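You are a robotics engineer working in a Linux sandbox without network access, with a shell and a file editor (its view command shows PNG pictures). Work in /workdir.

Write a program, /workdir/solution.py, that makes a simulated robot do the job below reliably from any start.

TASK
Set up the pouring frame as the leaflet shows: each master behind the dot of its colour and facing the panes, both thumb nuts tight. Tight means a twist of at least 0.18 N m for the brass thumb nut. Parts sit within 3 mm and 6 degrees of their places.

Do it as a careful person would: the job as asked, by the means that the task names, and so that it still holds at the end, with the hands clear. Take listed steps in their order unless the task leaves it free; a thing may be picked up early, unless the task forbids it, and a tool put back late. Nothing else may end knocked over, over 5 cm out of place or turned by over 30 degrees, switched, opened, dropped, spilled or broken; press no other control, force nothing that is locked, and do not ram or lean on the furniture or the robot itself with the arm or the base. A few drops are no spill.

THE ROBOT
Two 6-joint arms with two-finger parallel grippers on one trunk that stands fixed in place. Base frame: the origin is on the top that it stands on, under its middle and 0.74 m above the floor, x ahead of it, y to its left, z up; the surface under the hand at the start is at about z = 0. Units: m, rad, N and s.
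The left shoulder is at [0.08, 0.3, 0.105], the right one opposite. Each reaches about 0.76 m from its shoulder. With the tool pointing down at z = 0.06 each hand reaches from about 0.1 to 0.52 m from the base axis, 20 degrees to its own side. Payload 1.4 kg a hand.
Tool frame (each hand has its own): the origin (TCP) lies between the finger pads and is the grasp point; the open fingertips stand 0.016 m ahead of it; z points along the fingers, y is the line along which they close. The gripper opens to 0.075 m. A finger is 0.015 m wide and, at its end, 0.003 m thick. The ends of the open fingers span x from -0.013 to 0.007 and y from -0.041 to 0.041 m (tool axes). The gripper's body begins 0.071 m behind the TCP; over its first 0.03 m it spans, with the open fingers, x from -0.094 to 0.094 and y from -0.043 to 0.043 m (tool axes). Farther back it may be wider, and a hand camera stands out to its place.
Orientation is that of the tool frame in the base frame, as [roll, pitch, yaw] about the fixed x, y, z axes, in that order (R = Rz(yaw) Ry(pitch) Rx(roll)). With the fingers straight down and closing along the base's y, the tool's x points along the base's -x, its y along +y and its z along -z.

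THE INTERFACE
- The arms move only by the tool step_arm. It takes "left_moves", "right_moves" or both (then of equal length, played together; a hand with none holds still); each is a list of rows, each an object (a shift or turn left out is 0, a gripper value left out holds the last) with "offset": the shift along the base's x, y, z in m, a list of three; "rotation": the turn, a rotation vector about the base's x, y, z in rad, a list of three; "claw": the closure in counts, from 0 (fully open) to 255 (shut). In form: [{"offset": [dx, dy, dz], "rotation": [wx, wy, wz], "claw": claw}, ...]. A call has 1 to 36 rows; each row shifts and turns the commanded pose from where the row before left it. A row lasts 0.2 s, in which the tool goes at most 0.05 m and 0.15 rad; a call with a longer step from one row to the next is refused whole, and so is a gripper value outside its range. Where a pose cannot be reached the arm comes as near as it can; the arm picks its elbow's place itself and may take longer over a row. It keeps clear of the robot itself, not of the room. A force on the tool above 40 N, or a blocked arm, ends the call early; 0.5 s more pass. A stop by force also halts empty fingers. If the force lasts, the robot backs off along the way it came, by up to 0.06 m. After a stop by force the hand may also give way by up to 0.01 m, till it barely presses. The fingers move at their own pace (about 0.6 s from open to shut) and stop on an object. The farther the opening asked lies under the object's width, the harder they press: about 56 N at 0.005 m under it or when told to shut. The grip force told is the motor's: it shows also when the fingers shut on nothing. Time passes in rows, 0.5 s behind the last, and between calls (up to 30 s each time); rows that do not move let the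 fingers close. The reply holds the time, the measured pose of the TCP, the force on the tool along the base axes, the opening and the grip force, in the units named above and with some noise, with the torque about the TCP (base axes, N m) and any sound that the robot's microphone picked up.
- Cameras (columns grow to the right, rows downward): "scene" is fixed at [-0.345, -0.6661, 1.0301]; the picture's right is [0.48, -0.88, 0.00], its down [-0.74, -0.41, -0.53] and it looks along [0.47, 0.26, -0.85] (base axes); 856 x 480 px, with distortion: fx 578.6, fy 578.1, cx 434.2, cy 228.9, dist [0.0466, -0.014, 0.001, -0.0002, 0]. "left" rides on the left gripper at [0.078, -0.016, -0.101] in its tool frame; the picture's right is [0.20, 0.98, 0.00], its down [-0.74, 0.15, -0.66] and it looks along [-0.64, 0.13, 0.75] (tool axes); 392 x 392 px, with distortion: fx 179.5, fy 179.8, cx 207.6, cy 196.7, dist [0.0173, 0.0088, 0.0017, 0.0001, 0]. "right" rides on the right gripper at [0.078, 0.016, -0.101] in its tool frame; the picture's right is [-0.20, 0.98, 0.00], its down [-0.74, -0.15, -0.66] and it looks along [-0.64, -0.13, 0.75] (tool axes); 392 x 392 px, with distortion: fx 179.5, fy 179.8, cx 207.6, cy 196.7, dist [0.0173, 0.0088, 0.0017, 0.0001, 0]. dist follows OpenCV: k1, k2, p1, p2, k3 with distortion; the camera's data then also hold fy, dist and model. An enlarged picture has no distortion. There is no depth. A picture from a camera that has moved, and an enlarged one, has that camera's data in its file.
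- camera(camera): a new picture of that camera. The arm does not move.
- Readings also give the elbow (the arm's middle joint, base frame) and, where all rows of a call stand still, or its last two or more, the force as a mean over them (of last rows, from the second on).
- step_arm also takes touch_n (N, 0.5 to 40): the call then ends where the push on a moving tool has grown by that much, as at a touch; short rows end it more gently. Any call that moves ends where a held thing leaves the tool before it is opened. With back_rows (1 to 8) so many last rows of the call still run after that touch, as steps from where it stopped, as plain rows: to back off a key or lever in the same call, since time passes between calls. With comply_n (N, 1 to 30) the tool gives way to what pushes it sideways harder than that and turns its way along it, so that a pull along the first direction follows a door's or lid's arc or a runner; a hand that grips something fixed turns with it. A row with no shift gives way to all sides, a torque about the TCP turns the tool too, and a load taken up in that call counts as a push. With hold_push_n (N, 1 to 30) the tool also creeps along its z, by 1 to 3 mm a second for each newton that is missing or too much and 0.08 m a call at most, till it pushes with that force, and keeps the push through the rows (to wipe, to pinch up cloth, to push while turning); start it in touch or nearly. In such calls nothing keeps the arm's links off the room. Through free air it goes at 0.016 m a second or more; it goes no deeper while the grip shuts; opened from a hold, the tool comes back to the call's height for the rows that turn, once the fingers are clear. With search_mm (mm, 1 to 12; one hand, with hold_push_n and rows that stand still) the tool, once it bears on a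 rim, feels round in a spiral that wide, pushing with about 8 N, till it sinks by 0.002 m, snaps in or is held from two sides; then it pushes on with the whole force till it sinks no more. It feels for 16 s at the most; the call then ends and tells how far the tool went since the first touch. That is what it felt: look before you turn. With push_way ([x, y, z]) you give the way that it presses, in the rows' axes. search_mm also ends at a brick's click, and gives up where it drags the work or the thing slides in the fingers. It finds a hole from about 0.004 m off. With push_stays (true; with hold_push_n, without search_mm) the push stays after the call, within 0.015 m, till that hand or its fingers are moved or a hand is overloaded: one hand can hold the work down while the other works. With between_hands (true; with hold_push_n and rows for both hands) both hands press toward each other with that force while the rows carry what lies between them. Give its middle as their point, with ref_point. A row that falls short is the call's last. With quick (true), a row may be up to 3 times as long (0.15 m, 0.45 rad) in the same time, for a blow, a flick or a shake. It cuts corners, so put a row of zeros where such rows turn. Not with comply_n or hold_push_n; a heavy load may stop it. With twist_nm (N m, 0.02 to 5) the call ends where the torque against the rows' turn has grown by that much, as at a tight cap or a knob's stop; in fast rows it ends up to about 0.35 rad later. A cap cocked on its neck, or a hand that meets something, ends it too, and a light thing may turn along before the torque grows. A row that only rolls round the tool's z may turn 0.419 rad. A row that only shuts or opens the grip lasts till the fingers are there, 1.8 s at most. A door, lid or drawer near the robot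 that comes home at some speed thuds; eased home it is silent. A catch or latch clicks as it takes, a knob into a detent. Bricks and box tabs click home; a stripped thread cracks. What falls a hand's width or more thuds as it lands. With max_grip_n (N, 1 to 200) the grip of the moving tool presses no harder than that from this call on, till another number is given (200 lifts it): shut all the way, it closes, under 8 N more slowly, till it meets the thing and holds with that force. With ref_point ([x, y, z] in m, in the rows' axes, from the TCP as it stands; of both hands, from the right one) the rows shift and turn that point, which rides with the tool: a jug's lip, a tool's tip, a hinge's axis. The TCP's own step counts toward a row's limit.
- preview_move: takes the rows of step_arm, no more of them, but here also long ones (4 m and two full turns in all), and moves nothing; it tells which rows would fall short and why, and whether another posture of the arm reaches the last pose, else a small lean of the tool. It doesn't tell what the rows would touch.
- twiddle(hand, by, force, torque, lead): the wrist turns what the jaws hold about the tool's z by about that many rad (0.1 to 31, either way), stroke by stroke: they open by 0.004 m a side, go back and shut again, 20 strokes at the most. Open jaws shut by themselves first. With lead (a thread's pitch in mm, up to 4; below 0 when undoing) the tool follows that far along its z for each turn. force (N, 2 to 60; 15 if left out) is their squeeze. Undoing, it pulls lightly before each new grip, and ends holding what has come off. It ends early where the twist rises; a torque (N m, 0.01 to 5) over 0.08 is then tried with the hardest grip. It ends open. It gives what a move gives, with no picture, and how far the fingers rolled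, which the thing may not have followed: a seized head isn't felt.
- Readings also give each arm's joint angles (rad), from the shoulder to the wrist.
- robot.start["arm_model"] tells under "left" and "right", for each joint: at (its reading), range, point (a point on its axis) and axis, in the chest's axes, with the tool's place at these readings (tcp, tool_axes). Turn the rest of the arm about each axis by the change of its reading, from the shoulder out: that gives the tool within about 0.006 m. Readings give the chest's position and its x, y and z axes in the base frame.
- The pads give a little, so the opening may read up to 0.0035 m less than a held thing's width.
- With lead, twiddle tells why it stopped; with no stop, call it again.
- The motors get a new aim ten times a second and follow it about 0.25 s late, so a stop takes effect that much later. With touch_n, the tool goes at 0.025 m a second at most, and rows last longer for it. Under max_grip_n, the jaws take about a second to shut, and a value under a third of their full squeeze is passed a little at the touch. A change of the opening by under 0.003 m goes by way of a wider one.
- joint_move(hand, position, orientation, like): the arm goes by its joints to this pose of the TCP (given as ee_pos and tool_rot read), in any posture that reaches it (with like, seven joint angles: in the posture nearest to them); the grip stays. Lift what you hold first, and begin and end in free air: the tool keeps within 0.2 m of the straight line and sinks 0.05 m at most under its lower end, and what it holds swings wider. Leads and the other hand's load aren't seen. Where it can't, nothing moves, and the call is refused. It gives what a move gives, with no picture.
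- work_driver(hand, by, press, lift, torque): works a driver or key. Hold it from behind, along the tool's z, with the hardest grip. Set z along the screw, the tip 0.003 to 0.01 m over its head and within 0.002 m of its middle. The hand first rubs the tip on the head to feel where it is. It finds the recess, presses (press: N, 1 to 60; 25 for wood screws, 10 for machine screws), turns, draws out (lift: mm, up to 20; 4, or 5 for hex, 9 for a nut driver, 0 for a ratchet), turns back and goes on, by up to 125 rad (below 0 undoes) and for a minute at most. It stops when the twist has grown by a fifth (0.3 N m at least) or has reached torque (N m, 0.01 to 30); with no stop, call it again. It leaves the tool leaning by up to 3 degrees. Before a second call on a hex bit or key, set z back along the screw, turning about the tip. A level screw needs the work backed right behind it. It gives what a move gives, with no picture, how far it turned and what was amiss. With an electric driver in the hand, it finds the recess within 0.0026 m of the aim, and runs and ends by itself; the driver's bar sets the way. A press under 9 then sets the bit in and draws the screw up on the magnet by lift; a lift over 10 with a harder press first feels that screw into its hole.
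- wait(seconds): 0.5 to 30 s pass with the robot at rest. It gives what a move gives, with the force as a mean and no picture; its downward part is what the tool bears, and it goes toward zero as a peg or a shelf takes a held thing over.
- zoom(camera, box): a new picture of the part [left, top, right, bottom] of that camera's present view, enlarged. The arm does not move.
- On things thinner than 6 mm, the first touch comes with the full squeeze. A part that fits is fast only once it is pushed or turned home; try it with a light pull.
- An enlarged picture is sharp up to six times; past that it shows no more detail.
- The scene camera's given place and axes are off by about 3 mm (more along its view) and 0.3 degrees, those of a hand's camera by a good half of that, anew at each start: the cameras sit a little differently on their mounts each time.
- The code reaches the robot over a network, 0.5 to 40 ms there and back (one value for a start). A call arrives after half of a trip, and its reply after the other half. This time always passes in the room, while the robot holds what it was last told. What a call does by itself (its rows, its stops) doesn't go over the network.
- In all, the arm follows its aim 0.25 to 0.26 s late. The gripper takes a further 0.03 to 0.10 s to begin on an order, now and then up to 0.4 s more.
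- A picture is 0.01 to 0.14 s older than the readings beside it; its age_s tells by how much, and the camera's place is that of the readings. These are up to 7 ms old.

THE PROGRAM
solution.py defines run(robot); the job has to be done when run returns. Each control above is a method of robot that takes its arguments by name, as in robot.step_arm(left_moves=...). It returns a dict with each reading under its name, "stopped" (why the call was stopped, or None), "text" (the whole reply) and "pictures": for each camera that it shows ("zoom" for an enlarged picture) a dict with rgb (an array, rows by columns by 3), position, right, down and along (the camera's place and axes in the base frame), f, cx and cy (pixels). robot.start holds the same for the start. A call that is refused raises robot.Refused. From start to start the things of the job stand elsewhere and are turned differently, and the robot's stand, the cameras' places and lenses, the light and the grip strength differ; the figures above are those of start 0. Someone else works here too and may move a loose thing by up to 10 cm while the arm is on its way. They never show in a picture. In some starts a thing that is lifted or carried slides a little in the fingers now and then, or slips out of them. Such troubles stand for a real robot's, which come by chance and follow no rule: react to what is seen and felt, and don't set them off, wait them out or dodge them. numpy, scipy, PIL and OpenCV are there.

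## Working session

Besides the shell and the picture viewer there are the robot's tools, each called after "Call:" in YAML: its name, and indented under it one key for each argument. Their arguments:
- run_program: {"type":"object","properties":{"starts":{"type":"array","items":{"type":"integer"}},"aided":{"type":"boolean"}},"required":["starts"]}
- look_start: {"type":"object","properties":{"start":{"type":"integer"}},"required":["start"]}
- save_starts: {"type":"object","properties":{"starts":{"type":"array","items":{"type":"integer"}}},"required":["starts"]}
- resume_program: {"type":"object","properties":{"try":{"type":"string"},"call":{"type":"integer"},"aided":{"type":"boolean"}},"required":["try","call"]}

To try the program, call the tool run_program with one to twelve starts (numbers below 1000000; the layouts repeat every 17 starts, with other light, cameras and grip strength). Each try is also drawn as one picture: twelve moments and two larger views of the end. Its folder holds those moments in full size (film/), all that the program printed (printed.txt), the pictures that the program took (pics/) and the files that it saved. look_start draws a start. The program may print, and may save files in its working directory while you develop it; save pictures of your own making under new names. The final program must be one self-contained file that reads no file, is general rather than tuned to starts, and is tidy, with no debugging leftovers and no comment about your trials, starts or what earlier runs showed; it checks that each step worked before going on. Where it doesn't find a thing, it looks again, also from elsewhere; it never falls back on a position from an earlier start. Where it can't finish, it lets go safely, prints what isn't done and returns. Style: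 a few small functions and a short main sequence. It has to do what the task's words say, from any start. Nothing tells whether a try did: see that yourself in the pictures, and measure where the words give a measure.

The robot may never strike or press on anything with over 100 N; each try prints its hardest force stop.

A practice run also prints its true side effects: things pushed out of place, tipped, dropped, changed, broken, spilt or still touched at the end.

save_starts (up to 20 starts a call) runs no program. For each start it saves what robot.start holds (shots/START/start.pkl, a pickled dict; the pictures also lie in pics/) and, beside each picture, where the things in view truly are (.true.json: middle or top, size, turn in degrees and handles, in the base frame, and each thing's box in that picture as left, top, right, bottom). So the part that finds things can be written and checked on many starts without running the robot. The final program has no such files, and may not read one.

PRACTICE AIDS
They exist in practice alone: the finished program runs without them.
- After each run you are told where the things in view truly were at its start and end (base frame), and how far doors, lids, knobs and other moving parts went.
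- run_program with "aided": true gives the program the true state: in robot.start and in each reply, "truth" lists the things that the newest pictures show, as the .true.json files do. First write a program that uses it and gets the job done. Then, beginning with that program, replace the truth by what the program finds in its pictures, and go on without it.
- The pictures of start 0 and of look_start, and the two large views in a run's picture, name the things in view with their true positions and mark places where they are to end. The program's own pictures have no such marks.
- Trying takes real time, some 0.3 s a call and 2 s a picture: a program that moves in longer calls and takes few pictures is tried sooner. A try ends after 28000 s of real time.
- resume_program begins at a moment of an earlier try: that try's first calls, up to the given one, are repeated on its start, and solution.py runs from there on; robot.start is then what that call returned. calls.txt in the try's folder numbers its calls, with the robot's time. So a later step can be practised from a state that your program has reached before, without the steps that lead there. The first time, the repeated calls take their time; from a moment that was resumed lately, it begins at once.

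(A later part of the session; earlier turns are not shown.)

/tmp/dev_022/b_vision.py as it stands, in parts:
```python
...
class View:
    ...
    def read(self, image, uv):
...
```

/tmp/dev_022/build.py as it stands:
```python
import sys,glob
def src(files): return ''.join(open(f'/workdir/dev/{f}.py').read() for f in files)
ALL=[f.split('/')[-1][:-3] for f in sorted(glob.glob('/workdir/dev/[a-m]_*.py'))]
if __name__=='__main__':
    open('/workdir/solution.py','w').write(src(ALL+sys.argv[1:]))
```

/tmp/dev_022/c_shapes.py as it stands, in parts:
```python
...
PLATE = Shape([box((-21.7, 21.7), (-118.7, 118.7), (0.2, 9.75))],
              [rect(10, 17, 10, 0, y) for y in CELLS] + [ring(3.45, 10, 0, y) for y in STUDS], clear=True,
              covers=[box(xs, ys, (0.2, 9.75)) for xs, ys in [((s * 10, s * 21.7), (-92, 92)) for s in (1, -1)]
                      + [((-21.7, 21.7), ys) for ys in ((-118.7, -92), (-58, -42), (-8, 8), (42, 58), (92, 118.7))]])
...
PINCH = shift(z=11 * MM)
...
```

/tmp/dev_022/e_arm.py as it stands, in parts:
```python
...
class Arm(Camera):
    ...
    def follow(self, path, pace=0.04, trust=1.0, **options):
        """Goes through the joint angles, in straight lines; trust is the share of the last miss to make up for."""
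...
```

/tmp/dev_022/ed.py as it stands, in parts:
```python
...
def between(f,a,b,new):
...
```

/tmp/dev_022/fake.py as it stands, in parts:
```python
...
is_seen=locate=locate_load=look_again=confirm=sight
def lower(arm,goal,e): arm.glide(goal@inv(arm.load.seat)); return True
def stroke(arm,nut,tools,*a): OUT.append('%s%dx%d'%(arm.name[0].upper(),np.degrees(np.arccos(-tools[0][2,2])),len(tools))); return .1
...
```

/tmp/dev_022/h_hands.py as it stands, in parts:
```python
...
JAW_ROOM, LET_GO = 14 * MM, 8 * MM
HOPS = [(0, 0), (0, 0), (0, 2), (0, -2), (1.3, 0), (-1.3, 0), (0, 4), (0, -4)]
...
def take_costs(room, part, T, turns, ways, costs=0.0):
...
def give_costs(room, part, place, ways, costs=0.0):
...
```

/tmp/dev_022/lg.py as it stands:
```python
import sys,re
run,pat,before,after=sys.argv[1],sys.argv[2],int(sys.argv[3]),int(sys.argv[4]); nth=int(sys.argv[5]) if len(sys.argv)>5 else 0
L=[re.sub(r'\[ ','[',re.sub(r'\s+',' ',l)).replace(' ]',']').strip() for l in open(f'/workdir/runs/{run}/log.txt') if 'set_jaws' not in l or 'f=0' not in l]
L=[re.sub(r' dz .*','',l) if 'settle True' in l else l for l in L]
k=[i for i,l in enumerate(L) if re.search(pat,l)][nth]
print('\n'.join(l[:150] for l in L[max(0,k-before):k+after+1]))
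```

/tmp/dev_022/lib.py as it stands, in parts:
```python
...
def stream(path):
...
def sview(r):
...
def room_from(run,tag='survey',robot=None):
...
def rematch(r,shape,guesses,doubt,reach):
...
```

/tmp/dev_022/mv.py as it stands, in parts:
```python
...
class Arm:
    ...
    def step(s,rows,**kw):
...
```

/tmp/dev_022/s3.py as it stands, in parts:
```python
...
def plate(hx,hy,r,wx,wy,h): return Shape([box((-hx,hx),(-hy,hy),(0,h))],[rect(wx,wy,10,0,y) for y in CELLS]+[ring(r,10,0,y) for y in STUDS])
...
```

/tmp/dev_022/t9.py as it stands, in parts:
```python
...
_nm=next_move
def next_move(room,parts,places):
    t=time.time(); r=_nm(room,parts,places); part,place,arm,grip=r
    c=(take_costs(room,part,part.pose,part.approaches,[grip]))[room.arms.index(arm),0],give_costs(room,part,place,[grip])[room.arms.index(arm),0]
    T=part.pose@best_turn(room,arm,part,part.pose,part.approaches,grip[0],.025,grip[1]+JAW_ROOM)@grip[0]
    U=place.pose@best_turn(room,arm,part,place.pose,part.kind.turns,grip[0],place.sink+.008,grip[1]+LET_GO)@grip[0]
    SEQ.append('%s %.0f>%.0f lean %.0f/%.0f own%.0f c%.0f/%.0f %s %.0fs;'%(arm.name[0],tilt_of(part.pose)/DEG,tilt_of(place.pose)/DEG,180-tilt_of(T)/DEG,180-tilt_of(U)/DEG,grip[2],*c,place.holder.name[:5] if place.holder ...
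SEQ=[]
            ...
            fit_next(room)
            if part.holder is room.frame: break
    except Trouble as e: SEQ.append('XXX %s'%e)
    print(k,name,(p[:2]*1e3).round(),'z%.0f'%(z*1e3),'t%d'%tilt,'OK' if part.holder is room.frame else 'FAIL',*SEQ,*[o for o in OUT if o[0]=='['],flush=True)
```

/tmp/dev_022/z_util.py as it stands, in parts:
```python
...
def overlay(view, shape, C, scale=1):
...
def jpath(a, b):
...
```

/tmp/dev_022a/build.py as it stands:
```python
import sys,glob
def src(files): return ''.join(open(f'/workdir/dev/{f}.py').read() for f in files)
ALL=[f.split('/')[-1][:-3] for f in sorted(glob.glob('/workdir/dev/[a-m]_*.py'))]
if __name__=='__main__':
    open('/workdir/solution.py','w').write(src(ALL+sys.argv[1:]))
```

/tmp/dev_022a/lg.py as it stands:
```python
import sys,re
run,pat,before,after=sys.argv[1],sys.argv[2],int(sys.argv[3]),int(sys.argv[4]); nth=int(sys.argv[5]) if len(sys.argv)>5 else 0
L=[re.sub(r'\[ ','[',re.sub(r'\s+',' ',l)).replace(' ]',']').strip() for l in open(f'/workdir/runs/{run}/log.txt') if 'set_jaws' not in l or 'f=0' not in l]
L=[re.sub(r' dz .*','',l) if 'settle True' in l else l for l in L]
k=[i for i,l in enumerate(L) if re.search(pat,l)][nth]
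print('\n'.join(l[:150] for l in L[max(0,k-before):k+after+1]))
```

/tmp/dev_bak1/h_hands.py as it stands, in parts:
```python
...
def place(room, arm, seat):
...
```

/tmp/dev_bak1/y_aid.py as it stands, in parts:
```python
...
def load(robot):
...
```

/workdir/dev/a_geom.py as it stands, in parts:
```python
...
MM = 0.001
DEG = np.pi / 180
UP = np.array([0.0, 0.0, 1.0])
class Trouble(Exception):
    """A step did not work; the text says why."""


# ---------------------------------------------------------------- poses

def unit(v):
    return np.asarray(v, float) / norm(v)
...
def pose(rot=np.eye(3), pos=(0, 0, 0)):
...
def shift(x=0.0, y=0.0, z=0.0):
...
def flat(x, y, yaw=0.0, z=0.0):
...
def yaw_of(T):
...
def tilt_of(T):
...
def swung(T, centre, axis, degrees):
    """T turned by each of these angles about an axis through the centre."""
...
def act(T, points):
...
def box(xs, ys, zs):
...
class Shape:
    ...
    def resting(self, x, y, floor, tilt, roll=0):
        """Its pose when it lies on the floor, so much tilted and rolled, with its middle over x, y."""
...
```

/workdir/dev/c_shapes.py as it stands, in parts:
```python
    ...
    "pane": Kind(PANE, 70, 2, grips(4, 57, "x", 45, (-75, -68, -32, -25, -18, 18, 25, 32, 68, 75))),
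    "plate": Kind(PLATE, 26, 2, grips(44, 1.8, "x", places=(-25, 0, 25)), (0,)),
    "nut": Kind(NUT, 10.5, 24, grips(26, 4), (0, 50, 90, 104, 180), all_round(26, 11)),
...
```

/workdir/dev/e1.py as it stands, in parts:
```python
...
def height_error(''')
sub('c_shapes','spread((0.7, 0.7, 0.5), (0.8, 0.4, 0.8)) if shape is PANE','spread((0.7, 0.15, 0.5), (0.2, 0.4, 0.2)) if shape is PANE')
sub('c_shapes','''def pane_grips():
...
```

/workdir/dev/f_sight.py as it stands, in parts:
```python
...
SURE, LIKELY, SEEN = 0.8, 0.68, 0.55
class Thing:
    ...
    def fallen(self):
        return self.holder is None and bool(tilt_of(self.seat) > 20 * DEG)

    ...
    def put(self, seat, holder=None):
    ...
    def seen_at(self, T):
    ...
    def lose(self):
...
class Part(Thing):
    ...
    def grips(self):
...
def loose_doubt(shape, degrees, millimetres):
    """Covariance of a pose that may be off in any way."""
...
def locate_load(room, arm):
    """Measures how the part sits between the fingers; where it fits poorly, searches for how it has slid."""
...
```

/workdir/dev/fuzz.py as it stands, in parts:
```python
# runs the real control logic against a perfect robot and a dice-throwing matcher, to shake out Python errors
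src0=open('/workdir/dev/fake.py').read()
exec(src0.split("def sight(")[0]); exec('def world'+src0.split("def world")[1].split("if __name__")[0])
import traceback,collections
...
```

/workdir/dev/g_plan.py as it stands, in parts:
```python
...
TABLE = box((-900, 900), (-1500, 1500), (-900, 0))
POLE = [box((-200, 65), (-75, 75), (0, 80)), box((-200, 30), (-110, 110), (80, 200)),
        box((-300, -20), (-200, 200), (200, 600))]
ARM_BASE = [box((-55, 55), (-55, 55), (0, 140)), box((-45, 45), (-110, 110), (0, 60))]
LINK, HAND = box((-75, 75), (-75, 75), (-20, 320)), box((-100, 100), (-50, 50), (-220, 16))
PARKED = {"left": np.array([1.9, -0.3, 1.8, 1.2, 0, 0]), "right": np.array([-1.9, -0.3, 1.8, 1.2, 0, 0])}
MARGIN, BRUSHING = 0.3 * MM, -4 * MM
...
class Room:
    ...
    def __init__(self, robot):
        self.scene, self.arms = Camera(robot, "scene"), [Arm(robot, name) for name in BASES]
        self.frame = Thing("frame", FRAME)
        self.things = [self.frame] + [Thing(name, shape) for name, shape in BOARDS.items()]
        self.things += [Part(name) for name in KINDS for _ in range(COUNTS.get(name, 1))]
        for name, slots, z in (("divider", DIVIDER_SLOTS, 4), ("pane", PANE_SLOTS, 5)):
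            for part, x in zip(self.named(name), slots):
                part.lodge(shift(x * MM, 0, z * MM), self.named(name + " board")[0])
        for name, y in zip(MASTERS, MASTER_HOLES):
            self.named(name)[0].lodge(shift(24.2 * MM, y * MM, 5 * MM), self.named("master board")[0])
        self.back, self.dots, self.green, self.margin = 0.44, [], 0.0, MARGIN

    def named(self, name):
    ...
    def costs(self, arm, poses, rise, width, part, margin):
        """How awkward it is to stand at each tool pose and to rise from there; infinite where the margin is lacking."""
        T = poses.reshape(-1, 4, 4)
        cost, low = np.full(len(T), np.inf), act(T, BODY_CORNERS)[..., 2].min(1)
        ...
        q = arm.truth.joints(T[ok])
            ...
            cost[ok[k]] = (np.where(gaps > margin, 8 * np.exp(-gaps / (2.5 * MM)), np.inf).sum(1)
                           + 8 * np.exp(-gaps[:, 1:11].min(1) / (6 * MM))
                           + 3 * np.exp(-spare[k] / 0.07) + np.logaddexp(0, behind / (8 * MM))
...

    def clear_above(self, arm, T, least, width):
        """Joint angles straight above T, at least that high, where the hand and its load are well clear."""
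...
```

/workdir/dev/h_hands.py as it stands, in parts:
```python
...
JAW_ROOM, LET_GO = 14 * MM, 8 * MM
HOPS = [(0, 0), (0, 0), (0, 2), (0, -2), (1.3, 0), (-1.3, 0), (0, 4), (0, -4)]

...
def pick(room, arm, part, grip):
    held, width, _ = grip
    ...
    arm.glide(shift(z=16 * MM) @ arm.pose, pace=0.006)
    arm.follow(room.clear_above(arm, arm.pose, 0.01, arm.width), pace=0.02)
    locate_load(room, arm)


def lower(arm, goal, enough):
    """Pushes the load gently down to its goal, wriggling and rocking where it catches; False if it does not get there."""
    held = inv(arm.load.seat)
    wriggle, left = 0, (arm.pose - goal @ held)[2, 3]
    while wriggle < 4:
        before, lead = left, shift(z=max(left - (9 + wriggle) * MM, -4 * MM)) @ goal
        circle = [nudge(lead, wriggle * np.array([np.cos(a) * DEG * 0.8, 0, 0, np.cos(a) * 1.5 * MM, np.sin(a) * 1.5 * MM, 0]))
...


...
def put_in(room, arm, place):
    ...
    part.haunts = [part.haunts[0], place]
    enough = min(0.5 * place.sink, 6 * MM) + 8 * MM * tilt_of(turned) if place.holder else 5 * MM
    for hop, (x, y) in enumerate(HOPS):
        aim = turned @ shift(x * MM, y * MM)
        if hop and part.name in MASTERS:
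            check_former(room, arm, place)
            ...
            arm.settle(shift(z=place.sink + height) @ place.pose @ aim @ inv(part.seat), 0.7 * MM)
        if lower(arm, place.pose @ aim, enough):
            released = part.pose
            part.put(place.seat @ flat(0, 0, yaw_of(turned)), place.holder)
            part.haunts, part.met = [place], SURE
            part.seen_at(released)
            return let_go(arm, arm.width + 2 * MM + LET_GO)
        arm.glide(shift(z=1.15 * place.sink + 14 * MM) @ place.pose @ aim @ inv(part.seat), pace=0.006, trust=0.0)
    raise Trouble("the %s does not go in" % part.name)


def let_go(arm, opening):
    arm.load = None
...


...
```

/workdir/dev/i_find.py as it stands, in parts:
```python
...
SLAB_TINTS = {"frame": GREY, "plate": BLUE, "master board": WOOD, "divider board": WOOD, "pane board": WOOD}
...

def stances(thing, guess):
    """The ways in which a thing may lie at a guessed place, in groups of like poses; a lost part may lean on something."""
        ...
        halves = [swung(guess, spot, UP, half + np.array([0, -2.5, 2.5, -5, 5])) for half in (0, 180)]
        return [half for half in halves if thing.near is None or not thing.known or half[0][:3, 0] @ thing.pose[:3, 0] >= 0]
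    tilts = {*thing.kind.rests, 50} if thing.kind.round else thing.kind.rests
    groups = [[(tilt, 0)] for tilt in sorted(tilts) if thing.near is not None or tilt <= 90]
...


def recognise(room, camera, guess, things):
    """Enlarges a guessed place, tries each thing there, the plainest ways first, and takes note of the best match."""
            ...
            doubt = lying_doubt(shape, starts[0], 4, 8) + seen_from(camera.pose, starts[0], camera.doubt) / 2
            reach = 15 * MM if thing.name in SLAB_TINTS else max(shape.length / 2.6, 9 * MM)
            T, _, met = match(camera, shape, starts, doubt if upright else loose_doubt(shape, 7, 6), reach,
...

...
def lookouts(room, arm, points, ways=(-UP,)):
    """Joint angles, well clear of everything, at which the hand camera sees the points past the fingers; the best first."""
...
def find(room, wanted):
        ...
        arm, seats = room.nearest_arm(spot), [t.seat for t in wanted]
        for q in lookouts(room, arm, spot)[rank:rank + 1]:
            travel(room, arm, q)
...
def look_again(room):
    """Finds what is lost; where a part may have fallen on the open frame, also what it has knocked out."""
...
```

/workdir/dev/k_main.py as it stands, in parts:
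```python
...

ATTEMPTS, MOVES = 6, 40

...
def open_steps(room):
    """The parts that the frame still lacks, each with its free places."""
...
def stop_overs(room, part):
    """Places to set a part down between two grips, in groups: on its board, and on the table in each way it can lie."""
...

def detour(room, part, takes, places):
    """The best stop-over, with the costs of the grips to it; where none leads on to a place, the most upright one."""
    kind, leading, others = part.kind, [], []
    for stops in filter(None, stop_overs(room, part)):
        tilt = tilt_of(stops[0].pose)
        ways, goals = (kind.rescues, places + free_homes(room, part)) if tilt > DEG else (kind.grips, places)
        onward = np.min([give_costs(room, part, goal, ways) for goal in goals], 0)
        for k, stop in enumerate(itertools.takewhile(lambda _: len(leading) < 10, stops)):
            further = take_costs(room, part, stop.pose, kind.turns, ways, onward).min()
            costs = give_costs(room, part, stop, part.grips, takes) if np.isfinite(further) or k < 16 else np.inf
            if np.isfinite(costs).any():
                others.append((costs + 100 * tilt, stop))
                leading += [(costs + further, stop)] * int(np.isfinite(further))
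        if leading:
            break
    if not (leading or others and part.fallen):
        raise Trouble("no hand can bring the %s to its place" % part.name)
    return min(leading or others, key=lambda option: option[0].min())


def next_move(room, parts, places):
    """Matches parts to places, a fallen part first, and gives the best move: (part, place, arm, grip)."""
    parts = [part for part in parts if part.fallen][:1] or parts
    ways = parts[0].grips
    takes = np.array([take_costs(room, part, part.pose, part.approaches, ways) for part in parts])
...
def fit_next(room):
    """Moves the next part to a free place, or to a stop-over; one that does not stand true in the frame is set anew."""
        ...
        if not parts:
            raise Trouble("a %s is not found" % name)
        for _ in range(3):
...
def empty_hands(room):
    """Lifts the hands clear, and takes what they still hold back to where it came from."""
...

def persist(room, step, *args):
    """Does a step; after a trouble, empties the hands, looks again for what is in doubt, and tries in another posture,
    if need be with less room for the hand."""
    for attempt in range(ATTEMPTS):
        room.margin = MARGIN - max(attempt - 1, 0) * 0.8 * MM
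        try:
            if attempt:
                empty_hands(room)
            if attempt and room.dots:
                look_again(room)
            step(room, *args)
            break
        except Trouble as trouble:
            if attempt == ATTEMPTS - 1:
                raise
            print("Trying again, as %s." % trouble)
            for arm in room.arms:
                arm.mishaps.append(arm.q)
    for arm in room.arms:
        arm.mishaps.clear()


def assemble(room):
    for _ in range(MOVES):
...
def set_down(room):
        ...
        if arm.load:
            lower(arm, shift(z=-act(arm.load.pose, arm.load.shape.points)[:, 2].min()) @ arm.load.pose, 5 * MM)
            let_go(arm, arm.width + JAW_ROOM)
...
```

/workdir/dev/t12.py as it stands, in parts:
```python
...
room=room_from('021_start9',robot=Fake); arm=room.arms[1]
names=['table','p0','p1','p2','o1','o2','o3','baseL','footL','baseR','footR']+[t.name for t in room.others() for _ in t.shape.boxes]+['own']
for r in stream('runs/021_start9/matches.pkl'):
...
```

View /workdir/dev/v/a.jpg

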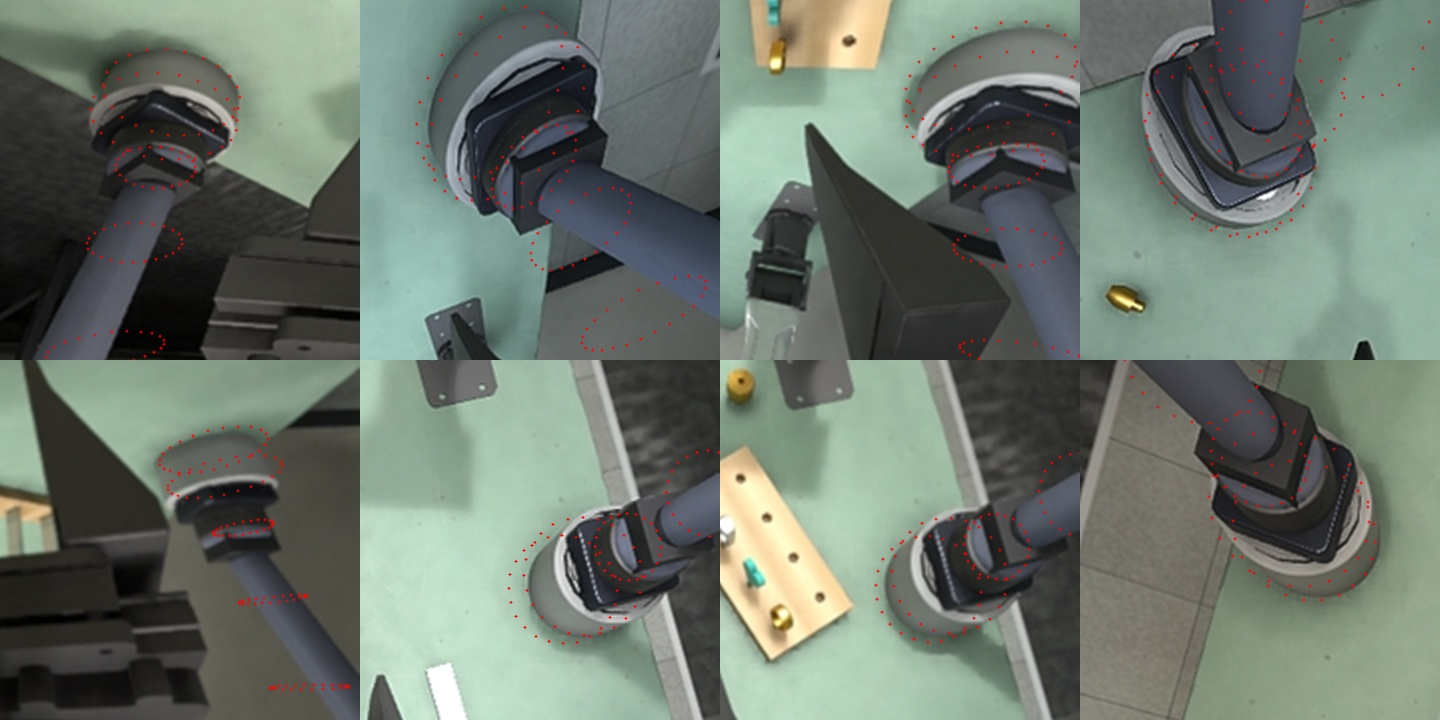

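```bash
cd /workdir; cp -r dev /tmp/dev_023; cat > /tmp/e2.py <<'E'
import sys; sys.path.insert(0,'/workdir/dev'); from ed import *
# pole
between('g_plan','POLE = [','ARM_BASE =','''POLE = [box((-300, x), (-y, y), zs) for x, y, zs in ((57, 26, (0, 45)), (26, 57, (0, 45)), (44, 44, (0, 60)), (34, 40, (60, 105)),
                                                     (26, 85, (105, 200)), (-20, 200, (200, 600)))]
''')
sub('g_plan','gaps[:, 1:11].min(1)','gaps[:, 1:8 + len(POLE)].min(1)')
sub('fake',"'p0','p1','p2',","'p0','p1','p2','p3','p4','p5',")
# attempts
sub('g_plan','''        self.back, self.dots, self.green, self.margin = 0.44, [], 0.0, MARGIN
''','''        self.back, self.dots, self.green, self.attempt = 0.44, [], 0.0, 0

    @property
    def margin(self):
        """The room that a hand needs; later attempts at a step make do with less."""
        return MARGIN - max(self.attempt - 1, 0) * 0.8 * MM
''')
sub('a_geom','''    """A step did not work; the text says why."""
''','''    """A step did not work; the text says why."""


class Missing(Trouble):
    """A search has not found a thing."""
''')
between('k_main','def persist(','def assemble','''def persist(room, step, *args):
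    """Does a step; after a trouble, empties the hands, looks again for what is in doubt, and tries in another posture."""
    searches = 0
    for room.attempt in range(ATTEMPTS):
        try:
            if room.attempt:
                empty_hands(room)
            if room.attempt and room.dots:
                look_again(room)
            step(room, *args)
            break
        except Trouble as trouble:
            searches += isinstance(trouble, Missing)
            if room.attempt == ATTEMPTS - 1 or searches == SEARCHES:
                raise
            print("Trying again, as %s." % trouble)
            for arm in room.arms:
                arm.mishaps.append(arm.q)
    for arm in room.arms:
        arm.mishaps.clear()


''')
sub('k_main','ATTEMPTS, MOVES = 6, 40','ATTEMPTS, SEARCHES, MOVES = 8, 2, 40')
sub('g_plan','MARGIN - max(self.attempt - 1, 0) * 0.8 * MM','MARGIN - np.clip(self.attempt - 1, 0, 4) * 0.8 * MM')
sub('k_main','raise Trouble("a %s is not found" % name)','raise Missing("a %s is not found" % name)')
sub('i_find','for q in lookouts(room, arm, spot)[rank:rank + 1]:','for q in lookouts(room, arm, spot)[rank + 4 * room.attempt:][:1]:')
sub('y_drop','room.margin = MARGIN - max(attempt - 1, 0) * 0.8 * MM','room.attempt = attempt')
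# hops along the pads, release, put back
sub('h_hands','HOPS = [(0, 0), (0, 0), (0, 2), (0, -2), (1.3, 0), (-1.3, 0), (0, 4), (0, -4)]','HOPS = [(0, 0), (0, 0), (0, 2), (0, -2), (1.3, 0), (-1.3, 0), (0, 4), (0, -4), (0, 6), (0, -6)]')
sub('h_hands','''    for hop, (x, y) in enumerate(HOPS):
        aim = turned @ shift(x * MM, y * MM)
''','''    across = (turned @ inv(part.seat))[:3, 1] * (MM, MM, 0)
    for hop, (x, y) in enumerate(HOPS):
        aim = shift(*(x * across + y * np.cross(UP, across))) @ turned
''')
sub('h_hands','''        if lower(arm, place.pose @ aim, enough):
            released = part.pose
            part.put(place.seat @ flat(0, 0, yaw_of(turned)), place.holder)
            part.haunts, part.met = [place], SURE
            part.seen_at(released)
            return let_go(arm, arm.width + 2 * MM + LET_GO)
''','''        if lower(arm, place.pose @ aim, enough) if place.holder else lower(arm, place.pose @ aim):
            return release(arm, place, yaw_of(turned))
''')
sub('h_hands','''    enough = min(0.5 * place.sink, 6 * MM) + 8 * MM * tilt_of(turned) if place.holder else 5 * MM
''','''    depth = (min(0.5 * place.sink, 6 * MM) + 8 * MM * tilt_of(turned), 4 * MM) if place.holder else ()
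''')
sub('h_hands','''        if lower(arm, place.pose @ aim, enough) if place.holder else lower(arm, place.pose @ aim):
''','''        if lower(arm, place.pose @ aim, *depth):
''')
sub('h_hands','''def lower(arm, goal, enough):
    """Pushes the load gently down to its goal, wriggling and rocking where it catches; False if it does not get there."""''',
'''def lower(arm, goal, enough=5 * MM, beyond=7 * MM):
    """Pushes the load gently down, aiming so far beyond its goal, and wriggles and rocks it where it catches;
    False if it does not get near enough."""''')
sub('h_hands','max(left - (9 + wriggle) * MM, -4 * MM)','max(left - (9 + wriggle) * MM, -beyond)')
sub('k_main','@ arm.load.pose, 5 * MM)','@ arm.load.pose)')
sub('h_hands','''def let_go(arm, opening):''','''def release(arm, place, yaw=0.0):
    part, released = arm.load, arm.load.pose
    part.put(place.seat @ flat(0, 0, yaw), place.holder)
    part.haunts, part.met = [place], SURE
    part.seen_at(released)
    let_go(arm, arm.width + 2 * MM + LET_GO)


def let_go(arm, opening):''')
sub('h_hands','''    arm.follow(room.clear_above(arm, arm.pose, 0.01, arm.width), pace=0.02)
    locate_load(room, arm)
''','''    arm.follow(room.clear_above(arm, arm.pose, 0.01, arm.width), pace=0.02)
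    locate_load(room, arm)
    sag = act(arm.pose @ slide @ inv(held) - part.pose, part.shape.middle)[2]
    if part.shape is PLATE and sag > 4.5 * MM and not part.rescued and lower(arm, part.haunts[0].pose):
        release(arm, part.haunts[0])
        raise Trouble("the plate had slid to the fingertips")
''')
E
python3 /tmp/e2.py; python3 dev/build.py; python3 dev/lint.py; python3 dev/lg.py 023_start60 'slipped' 0 40 | cut -c1-120
```

```text
1846 lines; longest 144
!! TROUBLE the plate slipped out of the fingers in move t 1103.3
TRUTH blue top plate [0.417, 0.099, 0.014] 24 -61.0
#209 left PLATE met 0.55 [0. -1.1 -0.6 3.3 -0. -0.1] at [428. 103. 4.]
#210 left PLATE met 0.53 [-0. 1.1 -0.6 -3.4 -0.1 -0.9] at [430. 102. 4.]
#211 right PLATE met 0.49 [-0.3 -0.6 -0.8 0.9 -4.5 1.4] at [422. 101. 6.]
#212 right PLATE met 0.45 [0.2 0.5 -0.7 -1.1 4.5 1.1] at [424. 100. 6.]
#213 left PLATE met 0.37 [-0.2 0.3 -1. -0.4 -1.5 -2.1] at [425. 97. 2.]
#214 left PLATE met 0.38 [0.2 -0.3 -1. 1. 1. -1.1] at [427. 96. 3.]
#215 left PLATE met 0.58 [-0.5 0.7 -0.6 0.4 -3. -6.3] at [427. 96. -2.]
#216 left PLATE met 0.58 [0.9 -0.7 -0.6 -0.5 3.4 -5.3] at [429. 95. -1.]
#217 right PLATE met 0.32 [0.3 0.2 2. -1.2 3.2 -0.8] at [419. 104. 4.]
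#218 right PLATE met 0.36 [-0.1 0. 3.4 -0.3 0.5 0.7] at [425. 100. 5.]
#219 left PLATE met 0.53 [0.2 -0.5 -0.6 -4.3 0.5 6.7] at [421. 100. 11.]
#220 left PLATE met 0.54 [-0.2 0.5 -0.6 4.3 -0.5 6.7] at [423. 99. 11.]
#221 right PLATE met 0.32 [0.2 0.4 0.1 -0.6 3.3 -0.7] at [423. 104. 4.]
#222 right PLATE met 0.32 [-0.1 -0.6 -0.1 0.7 -3.5 -0.8] at [425. 103. 4.]
#223 scene PLATE met 0.40 [-0.1 -1.1 -0.6 1.2 0.5 2.5] at [426. 99. 7.]
#224 scene PLATE met 0.39 [0.2 1.1 -0.6 -1.1 -0.8 2.7] at [428. 99. 7.]
#225 left PLATE met 0.49 [0. 0.1 -0.8 -0.9 2.3 6.2] at [423. 100. 11.]
#226 left PLATE met 0.50 [-0.1 -0. -0.8 0.9 -2.3 6.2] at [425. 99. 11.]
#227 left PLATE met 0.57 [-0.6 1.1 -0.5 -1.1 -5.9 -1.4] at [427. 96. 3.]
#228 left PLATE met 0.57 [0.6 -1.2 -0.5 1.1 6.8 -1.2] at [430. 94. 3.]
#229 scene PLATE met 0.39 [-0.1 -1.1 -0.6 1.1 0.5 2.6] at [426. 99. 7.]
#230 scene PLATE met 0.39 [0.1 1.1 -0.6 -1.2 -0.7 2.4] at [428. 99. 7.]
#231 scene PLATE met 0.39 [-0.2 -1.1 -0.6 1.1 0.7 2.7] at [425. 99. 7.]
#232 scene PLATE met 0.39 [0.1 1.1 -0.6 -1.1 -0.7 2.6] at [428. 99. 7.]
#233 scene PLATE met 0.39 [-0.1 -1.1 -0.6 1.1 0.4 2.5] at [426. 99. 7.]
#234 scene PLATE met 0.39 [0.1 1.1 -0.6 -1.2 -0.4 2.4] at [428. 99. 7.]
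#235 scene PLATE met 0.39 [-0.1 -1.1 -0.6 1.1 0.5 2.6] at [426. 99. 7.]
#236 scene PLATE met 0.38 [-0. 1.2 -0.6 -1.2 -0.4 2.1] at [428. 99. 7.]
#237 scene PLATE met 0.41 [-0.1 -1.1 -0.6 1.1 0.6 2.7] at [425. 99. 7.]
#238 scene PLATE met 0.40 [0.1 1.1 -0.6 -1.2 -0.8 2.5] at [428. 99. 7.]
#239 left PLATE met 0.39 [-0.6 0. -0.6 2.1 -6.4 -2.5] at [424. 106. 2.]
#240 left PLATE met 0.40 [0.5 -0.1 -0.6 -2.1 6.4 -2.6] at [426. 105. 2.]
#241 scene PLATE met 0.20 [0.1 -0.7 -0.5 1.1 14.2 -0.8] at [452. 54. 4.]
#242 scene PLATE met 0.16 [-0.1 0.7 -0.3 -1.3 -13.5 -1.5] at [454. 53. 3.]
#243 scene PLATE met 0.16 [0.3 -0.7 -0.2 1.7 13.9 -1.6] at [431. 90. 3.]
#244 scene PLATE met 0.15 [-0.2 0.7 -0.3 -1.6 -14.8 -1.2] at [433. 90. 3.]
#245 scene PLATE met 0.39 [-0.1 -1.1 -0.6 1.2 0.4 2.5] at [426. 99. 7.]
#246 scene PLATE met 0.39 [0.1 1.1 -0.6 -1.2 -0.5 2.4] at [428. 99. 7.]
#247 scene PLATE met 0.40 [-0.1 -1.1 -0.6 1.2 0.5 2.5] at [426. 99. 7.]
```

```bash
cd /workdir; cat > /tmp/e3.py <<'E'
import sys; sys.path.insert(0,'/workdir/dev'); from ed import *
sub('f_sight','bool(tilt_of(self.seat) > 20 * DEG)','bool(tilt_of(self.anchor) > (3 if self.shape is PLATE else 20) * DEG)')
sub('c_shapes','''places=(-25, 0, 25)), (0,)),''','''places=(-25, 0, 25)), (0,),
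                  [way for floor in (1.8, 3.5, 5) for way in grips(44, floor, "x", 45, (-40, -20, 0, 20, 40), 3 * floor)]),''')
sub('i_find','''        return [half for half in halves if thing.near is None or not thing.known or half[0][:3, 0] @ thing.pose[:3, 0] >= 0]
''','''        groups = [half for half in halves if thing.near is None or not thing.known or half[0][:3, 0] @ thing.pose[:3, 0] >= 0]
        for axis, tilts in ((guess[:3, 0], (30, 22, 15, 9, 4)), (guess[:3, 1], (45, 30, 15))) * (thing.shape is PLATE and thing.near is not None):
            leaning = [T for flat_pose in halves[0][::2] for T in swung(flat_pose, spot, axis, np.r_[tilts, -np.array(tilts)])]
            groups.append([shift(z=-act(T, PLATE.points)[:, 2].min()) @ T for T in leaning])
        return groups
''')
E
python3 /tmp/e3.py; cat > /tmp/q3.py <<'E'
exec(open('/workdir/dev/lib.py').read())
room=room_from('023_start60'); plate=room.named('plate')[0]; plate.lose(); out=[]
for r in stream('runs/023_start60/matches.pkl'):
    if r['n'] in (209,211,213,215,217,219,223,227):
        g=r['guess'][0]; t=time.time(); res=[]
        for starts in stances(plate,g)[2:]:
            T,_,met=rematch(r,PLATE,starts,loose_doubt(PLATE,7,6),.03); res.append((met,T)); 
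            print(r['n'],'%.2f'%met,'tilt %.0f'%(tilt_of(T)/DEG),(act(T,PLATE.middle)*1e3).round(),end=' | ')
        print('%.1fs'%(time.time()-t)); met,T=max(res,key=lambda x:x[0]); out.append(cv2.resize(overlay(sview(r),PLATE,inv(r['eye'])@T),(360,360)))
cv2.imwrite('dev/v/a.jpg',np.vstack([np.hstack(out[k:k+4]) for k in range(0,len(out),4)]))
E
python3 /tmp/q3.py
```

```text
209 0.54 tilt 1 [424. 101.  12.] | 209 1.00 tilt 24 [424. 101.  14.] | 1.6s
211 0.53 tilt 12 [420. 100.  15.] | 211 0.97 tilt 24 [423. 102.  13.] | 2.0s
213 0.38 tilt 2 [422. 100.   8.] | 213 1.00 tilt 24 [423.  99.  14.] | 1.3s
215 0.99 tilt 23 [424. 101.  14.] | 215 0.99 tilt 23 [424. 101.  14.] | 1.2s
217 0.42 tilt 6 [419. 100.   7.] | 217 0.52 tilt 12 [418.  99.  14.] | 2.1s
219 0.38 tilt 7 [422.  99.  12.] | 219 1.00 tilt 24 [424. 101.  14.] | 1.5s
223 0.46 tilt 10 [422. 101.   9.] | 223 0.99 tilt 24 [425.  99.   8.] | 2.3s
227 0.99 tilt 23 [424. 102.  14.] | 227 0.99 tilt 24 [424. 102.  14.] | 1.2s
```

View /workdir/dev/v/a.jpg

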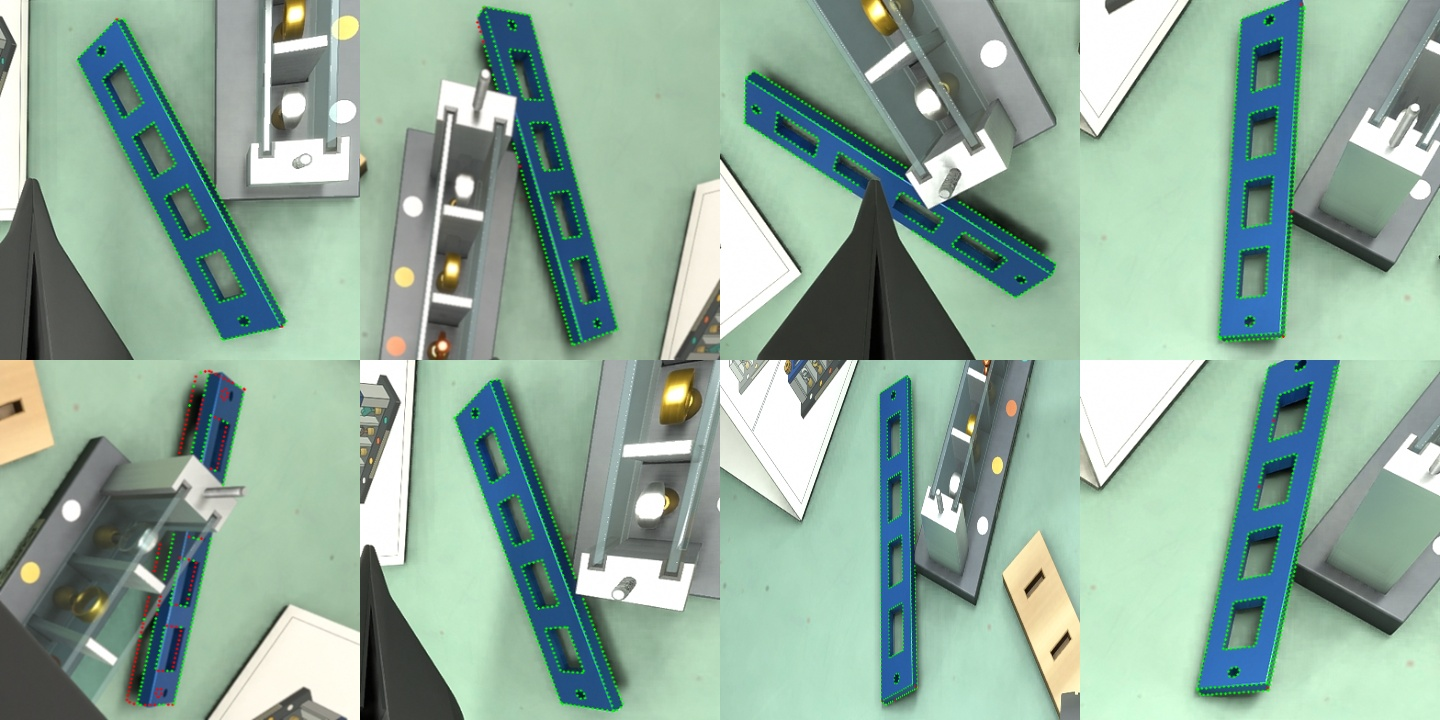

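```bash
cd /workdir; cat > /tmp/e4.py <<'E'
import sys; sys.path.insert(0,'/workdir/dev'); from ed import *
sub('i_find','reach = 15 * MM if thing.name in SLAB_TINTS else max(shape.length / 2.6, 9 * MM)','reach = 15 * MM if thing.name in SLAB_TINTS and upright else np.clip(shape.length / 2.6, 9 * MM, 31 * MM)')
between('i_find','def stances(','def recognise','''def leaning(T):
    """Two groups of poses for a plate that has come to lean, lengthwise or sideways, where it would lie flat at T."""
    return [[shift(z=-act(U, PLATE.points)[:, 2].min()) @ U for yaw in (0, -3, 3)
             for U in swung(T @ flat(0, 0, yaw * DEG), T[:3, 3], axis, np.outer((1, -1), tilts).ravel())]
            for axis, tilts in ((T[:3, 0], (30, 22, 15, 9, 4)), (T[:3, 1], (45, 30, 15)))]


def stances(thing, guess):
    """The ways in which a thing may lie at a guessed place, in groups of like poses; a lost part may lean on something."""
    spot, lost = guess[:3, 3], thing.near is not None
    if thing.name in SLAB_TINTS:
        halves = [swung(guess, spot, UP, half + np.array([0, -2.5, 2.5, -5, 5])) for half in (0, 180)]
        return ([half for half in halves if not (lost and thing.known) or half[0][:3, 0] @ thing.pose[:3, 0] >= 0]
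                + leaning(guess) * (lost and thing.shape is PLATE))
    tilts = {*thing.kind.rests, 50} if thing.kind.round else thing.kind.rests
    groups = [[(tilt, 0)] for tilt in sorted(tilts) if lost or tilt <= 90]
    if lost:
        groups += [[(tilt, 0) for tilt in (28, 68, 145)]] if thing.kind.round else [
            [(tilt, roll) for tilt in (45, 68, 90, 115)] for roll in (0, 45, 90, 135)]
    return [[T for tilt, roll in group
             for T in swung(thing.shape.resting(*spot, tilt, roll), spot, UP, range(0, 360, 12) if tilt % 180 or not thing.kind.round else [0])]
            for group in groups]


''')
E
python3 /tmp/e4.py; cat > /tmp/q4.py <<'E'
exec(open('/workdir/dev/fake.py').read().split("if __name__")[0])
room=room_from('023_start60','end',robot=Fake); plate=room.named('plate')[0]; plate.near=np.zeros(3)
for a in room.arms: a.follow(jpath(a.q,PARKED[a.name]))
for r in stream('runs/023_start60/matches.pkl'):
    if r['n']==209:
        T,_,met=rematch(r,PLATE,stances(plate,r['guess'][0])[3],loose_doubt(PLATE,7,6),.03); break
plate.put(shift(z=-act(T,PLATE.points)[:,2].min())@T); plate.met=1; print(met,plate.fallen)
t=time.time(); part,place,arm,grip=next_move(room,[plate],open_steps(room)[0][1]); print(place.holder and place.holder.name,arm.name,grip[2],act(grip[0],PINCH[:3,3])*1e3,time.time()-t)
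fit_next(room); print(OUT,plate.holder.name)
E
python3 /tmp/q4.py & (timeout 280 python3 dev/fuzz.py 0.1 0 1 2 3 4 2>&1 | tail -30 | cut -c1-200); wait
```

```text
0.9982905690011328 True
frame left 15.15421256876702 [ 0.    0.   11.45] 0.1302170753479004
Trying again, as the frame is not where it was seen.
Trying again, as the frame is not where it was seen.
Trying again, as the former slipped out of the fingers.
Trying again, as the former is not where it was seen.
Trying again, as the frame is not where it was seen.
Stopped, as the parts do not come to stand in their places. Not done: 1 x silver, 1 x gold, 1 x copper, 1 x teal, 3 x divider, 2 x pane, 1 x plate, 2 x nut, tightening the nuts.
{'find': 5, 'is_in_a_haunt': 2, 'examine': 2, 'set_down': 1} 53s
--- seed 1
Trying again, as the copper slipped out of the fingers.
Trying again, as the frame is not where it was seen.
Stopped, as the parts do not come to stand in their places. Not done: 2 x divider, 2 x pane, 1 x plate, 2 x nut, tightening the nuts.
{'find': 6, 'is_in_a_haunt': 3, 'examine': 2, 'set_down': 2, 'is_seen_from_above': 1} 19s
--- seed 2
Trying again, as the divider slipped out of the fingers.
Trying again, as the frame is not where it was seen.
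Stopped, as the parts do not come to stand in their places. Not done: 1 x pane, 1 x plate, 2 x nut, tightening the nuts.
{'find': 7, 'is_in_a_haunt': 4, 'examine': 2, 'set_down': 3, 'is_seen_from_above': 3, 'watch_load': 4} 33s
--- seed 3
Trying again, as the pane slipped out of the fingers.
Stopped, as the parts do not come to stand in their places. Not done: tightening the nuts.
{'find': 7, 'is_in_a_haunt': 5, 'examine': 2, 'set_down': 4, 'is_seen_from_above': 5, 'watch_load': 6} 28s
--- seed 4
Trying again, as the nut is not where it was seen.
Trying again, as the frame is not where it was seen.
Trying again, as the nut slipped out of the fingers.
Trying again, as the frame is not where it was seen.
Trying again, as the frame is not where it was seen.
Trying again, as the frame is not where it was seen.
The pouring frame is set up.
{'find': 12, 'is_in_a_haunt': 7, 'examine': 3, 'set_down': 5, 'is_seen_from_above': 6, 'watch_load': 6, 'tighten': 5, 'height_error': 2} 51sTraceback (most recent call last):
  File "/tmp/q4.py", line 9, in <module>
    fit_next(room); print(OUT,plate.holder.name)
    ~~~~~~~~^^^^^^
  File "<string>", line 1778, in fit_next
  File "<string>", line 1212, in put_in
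TypeError: lower() takes 3 positional arguments but 4 were given
```

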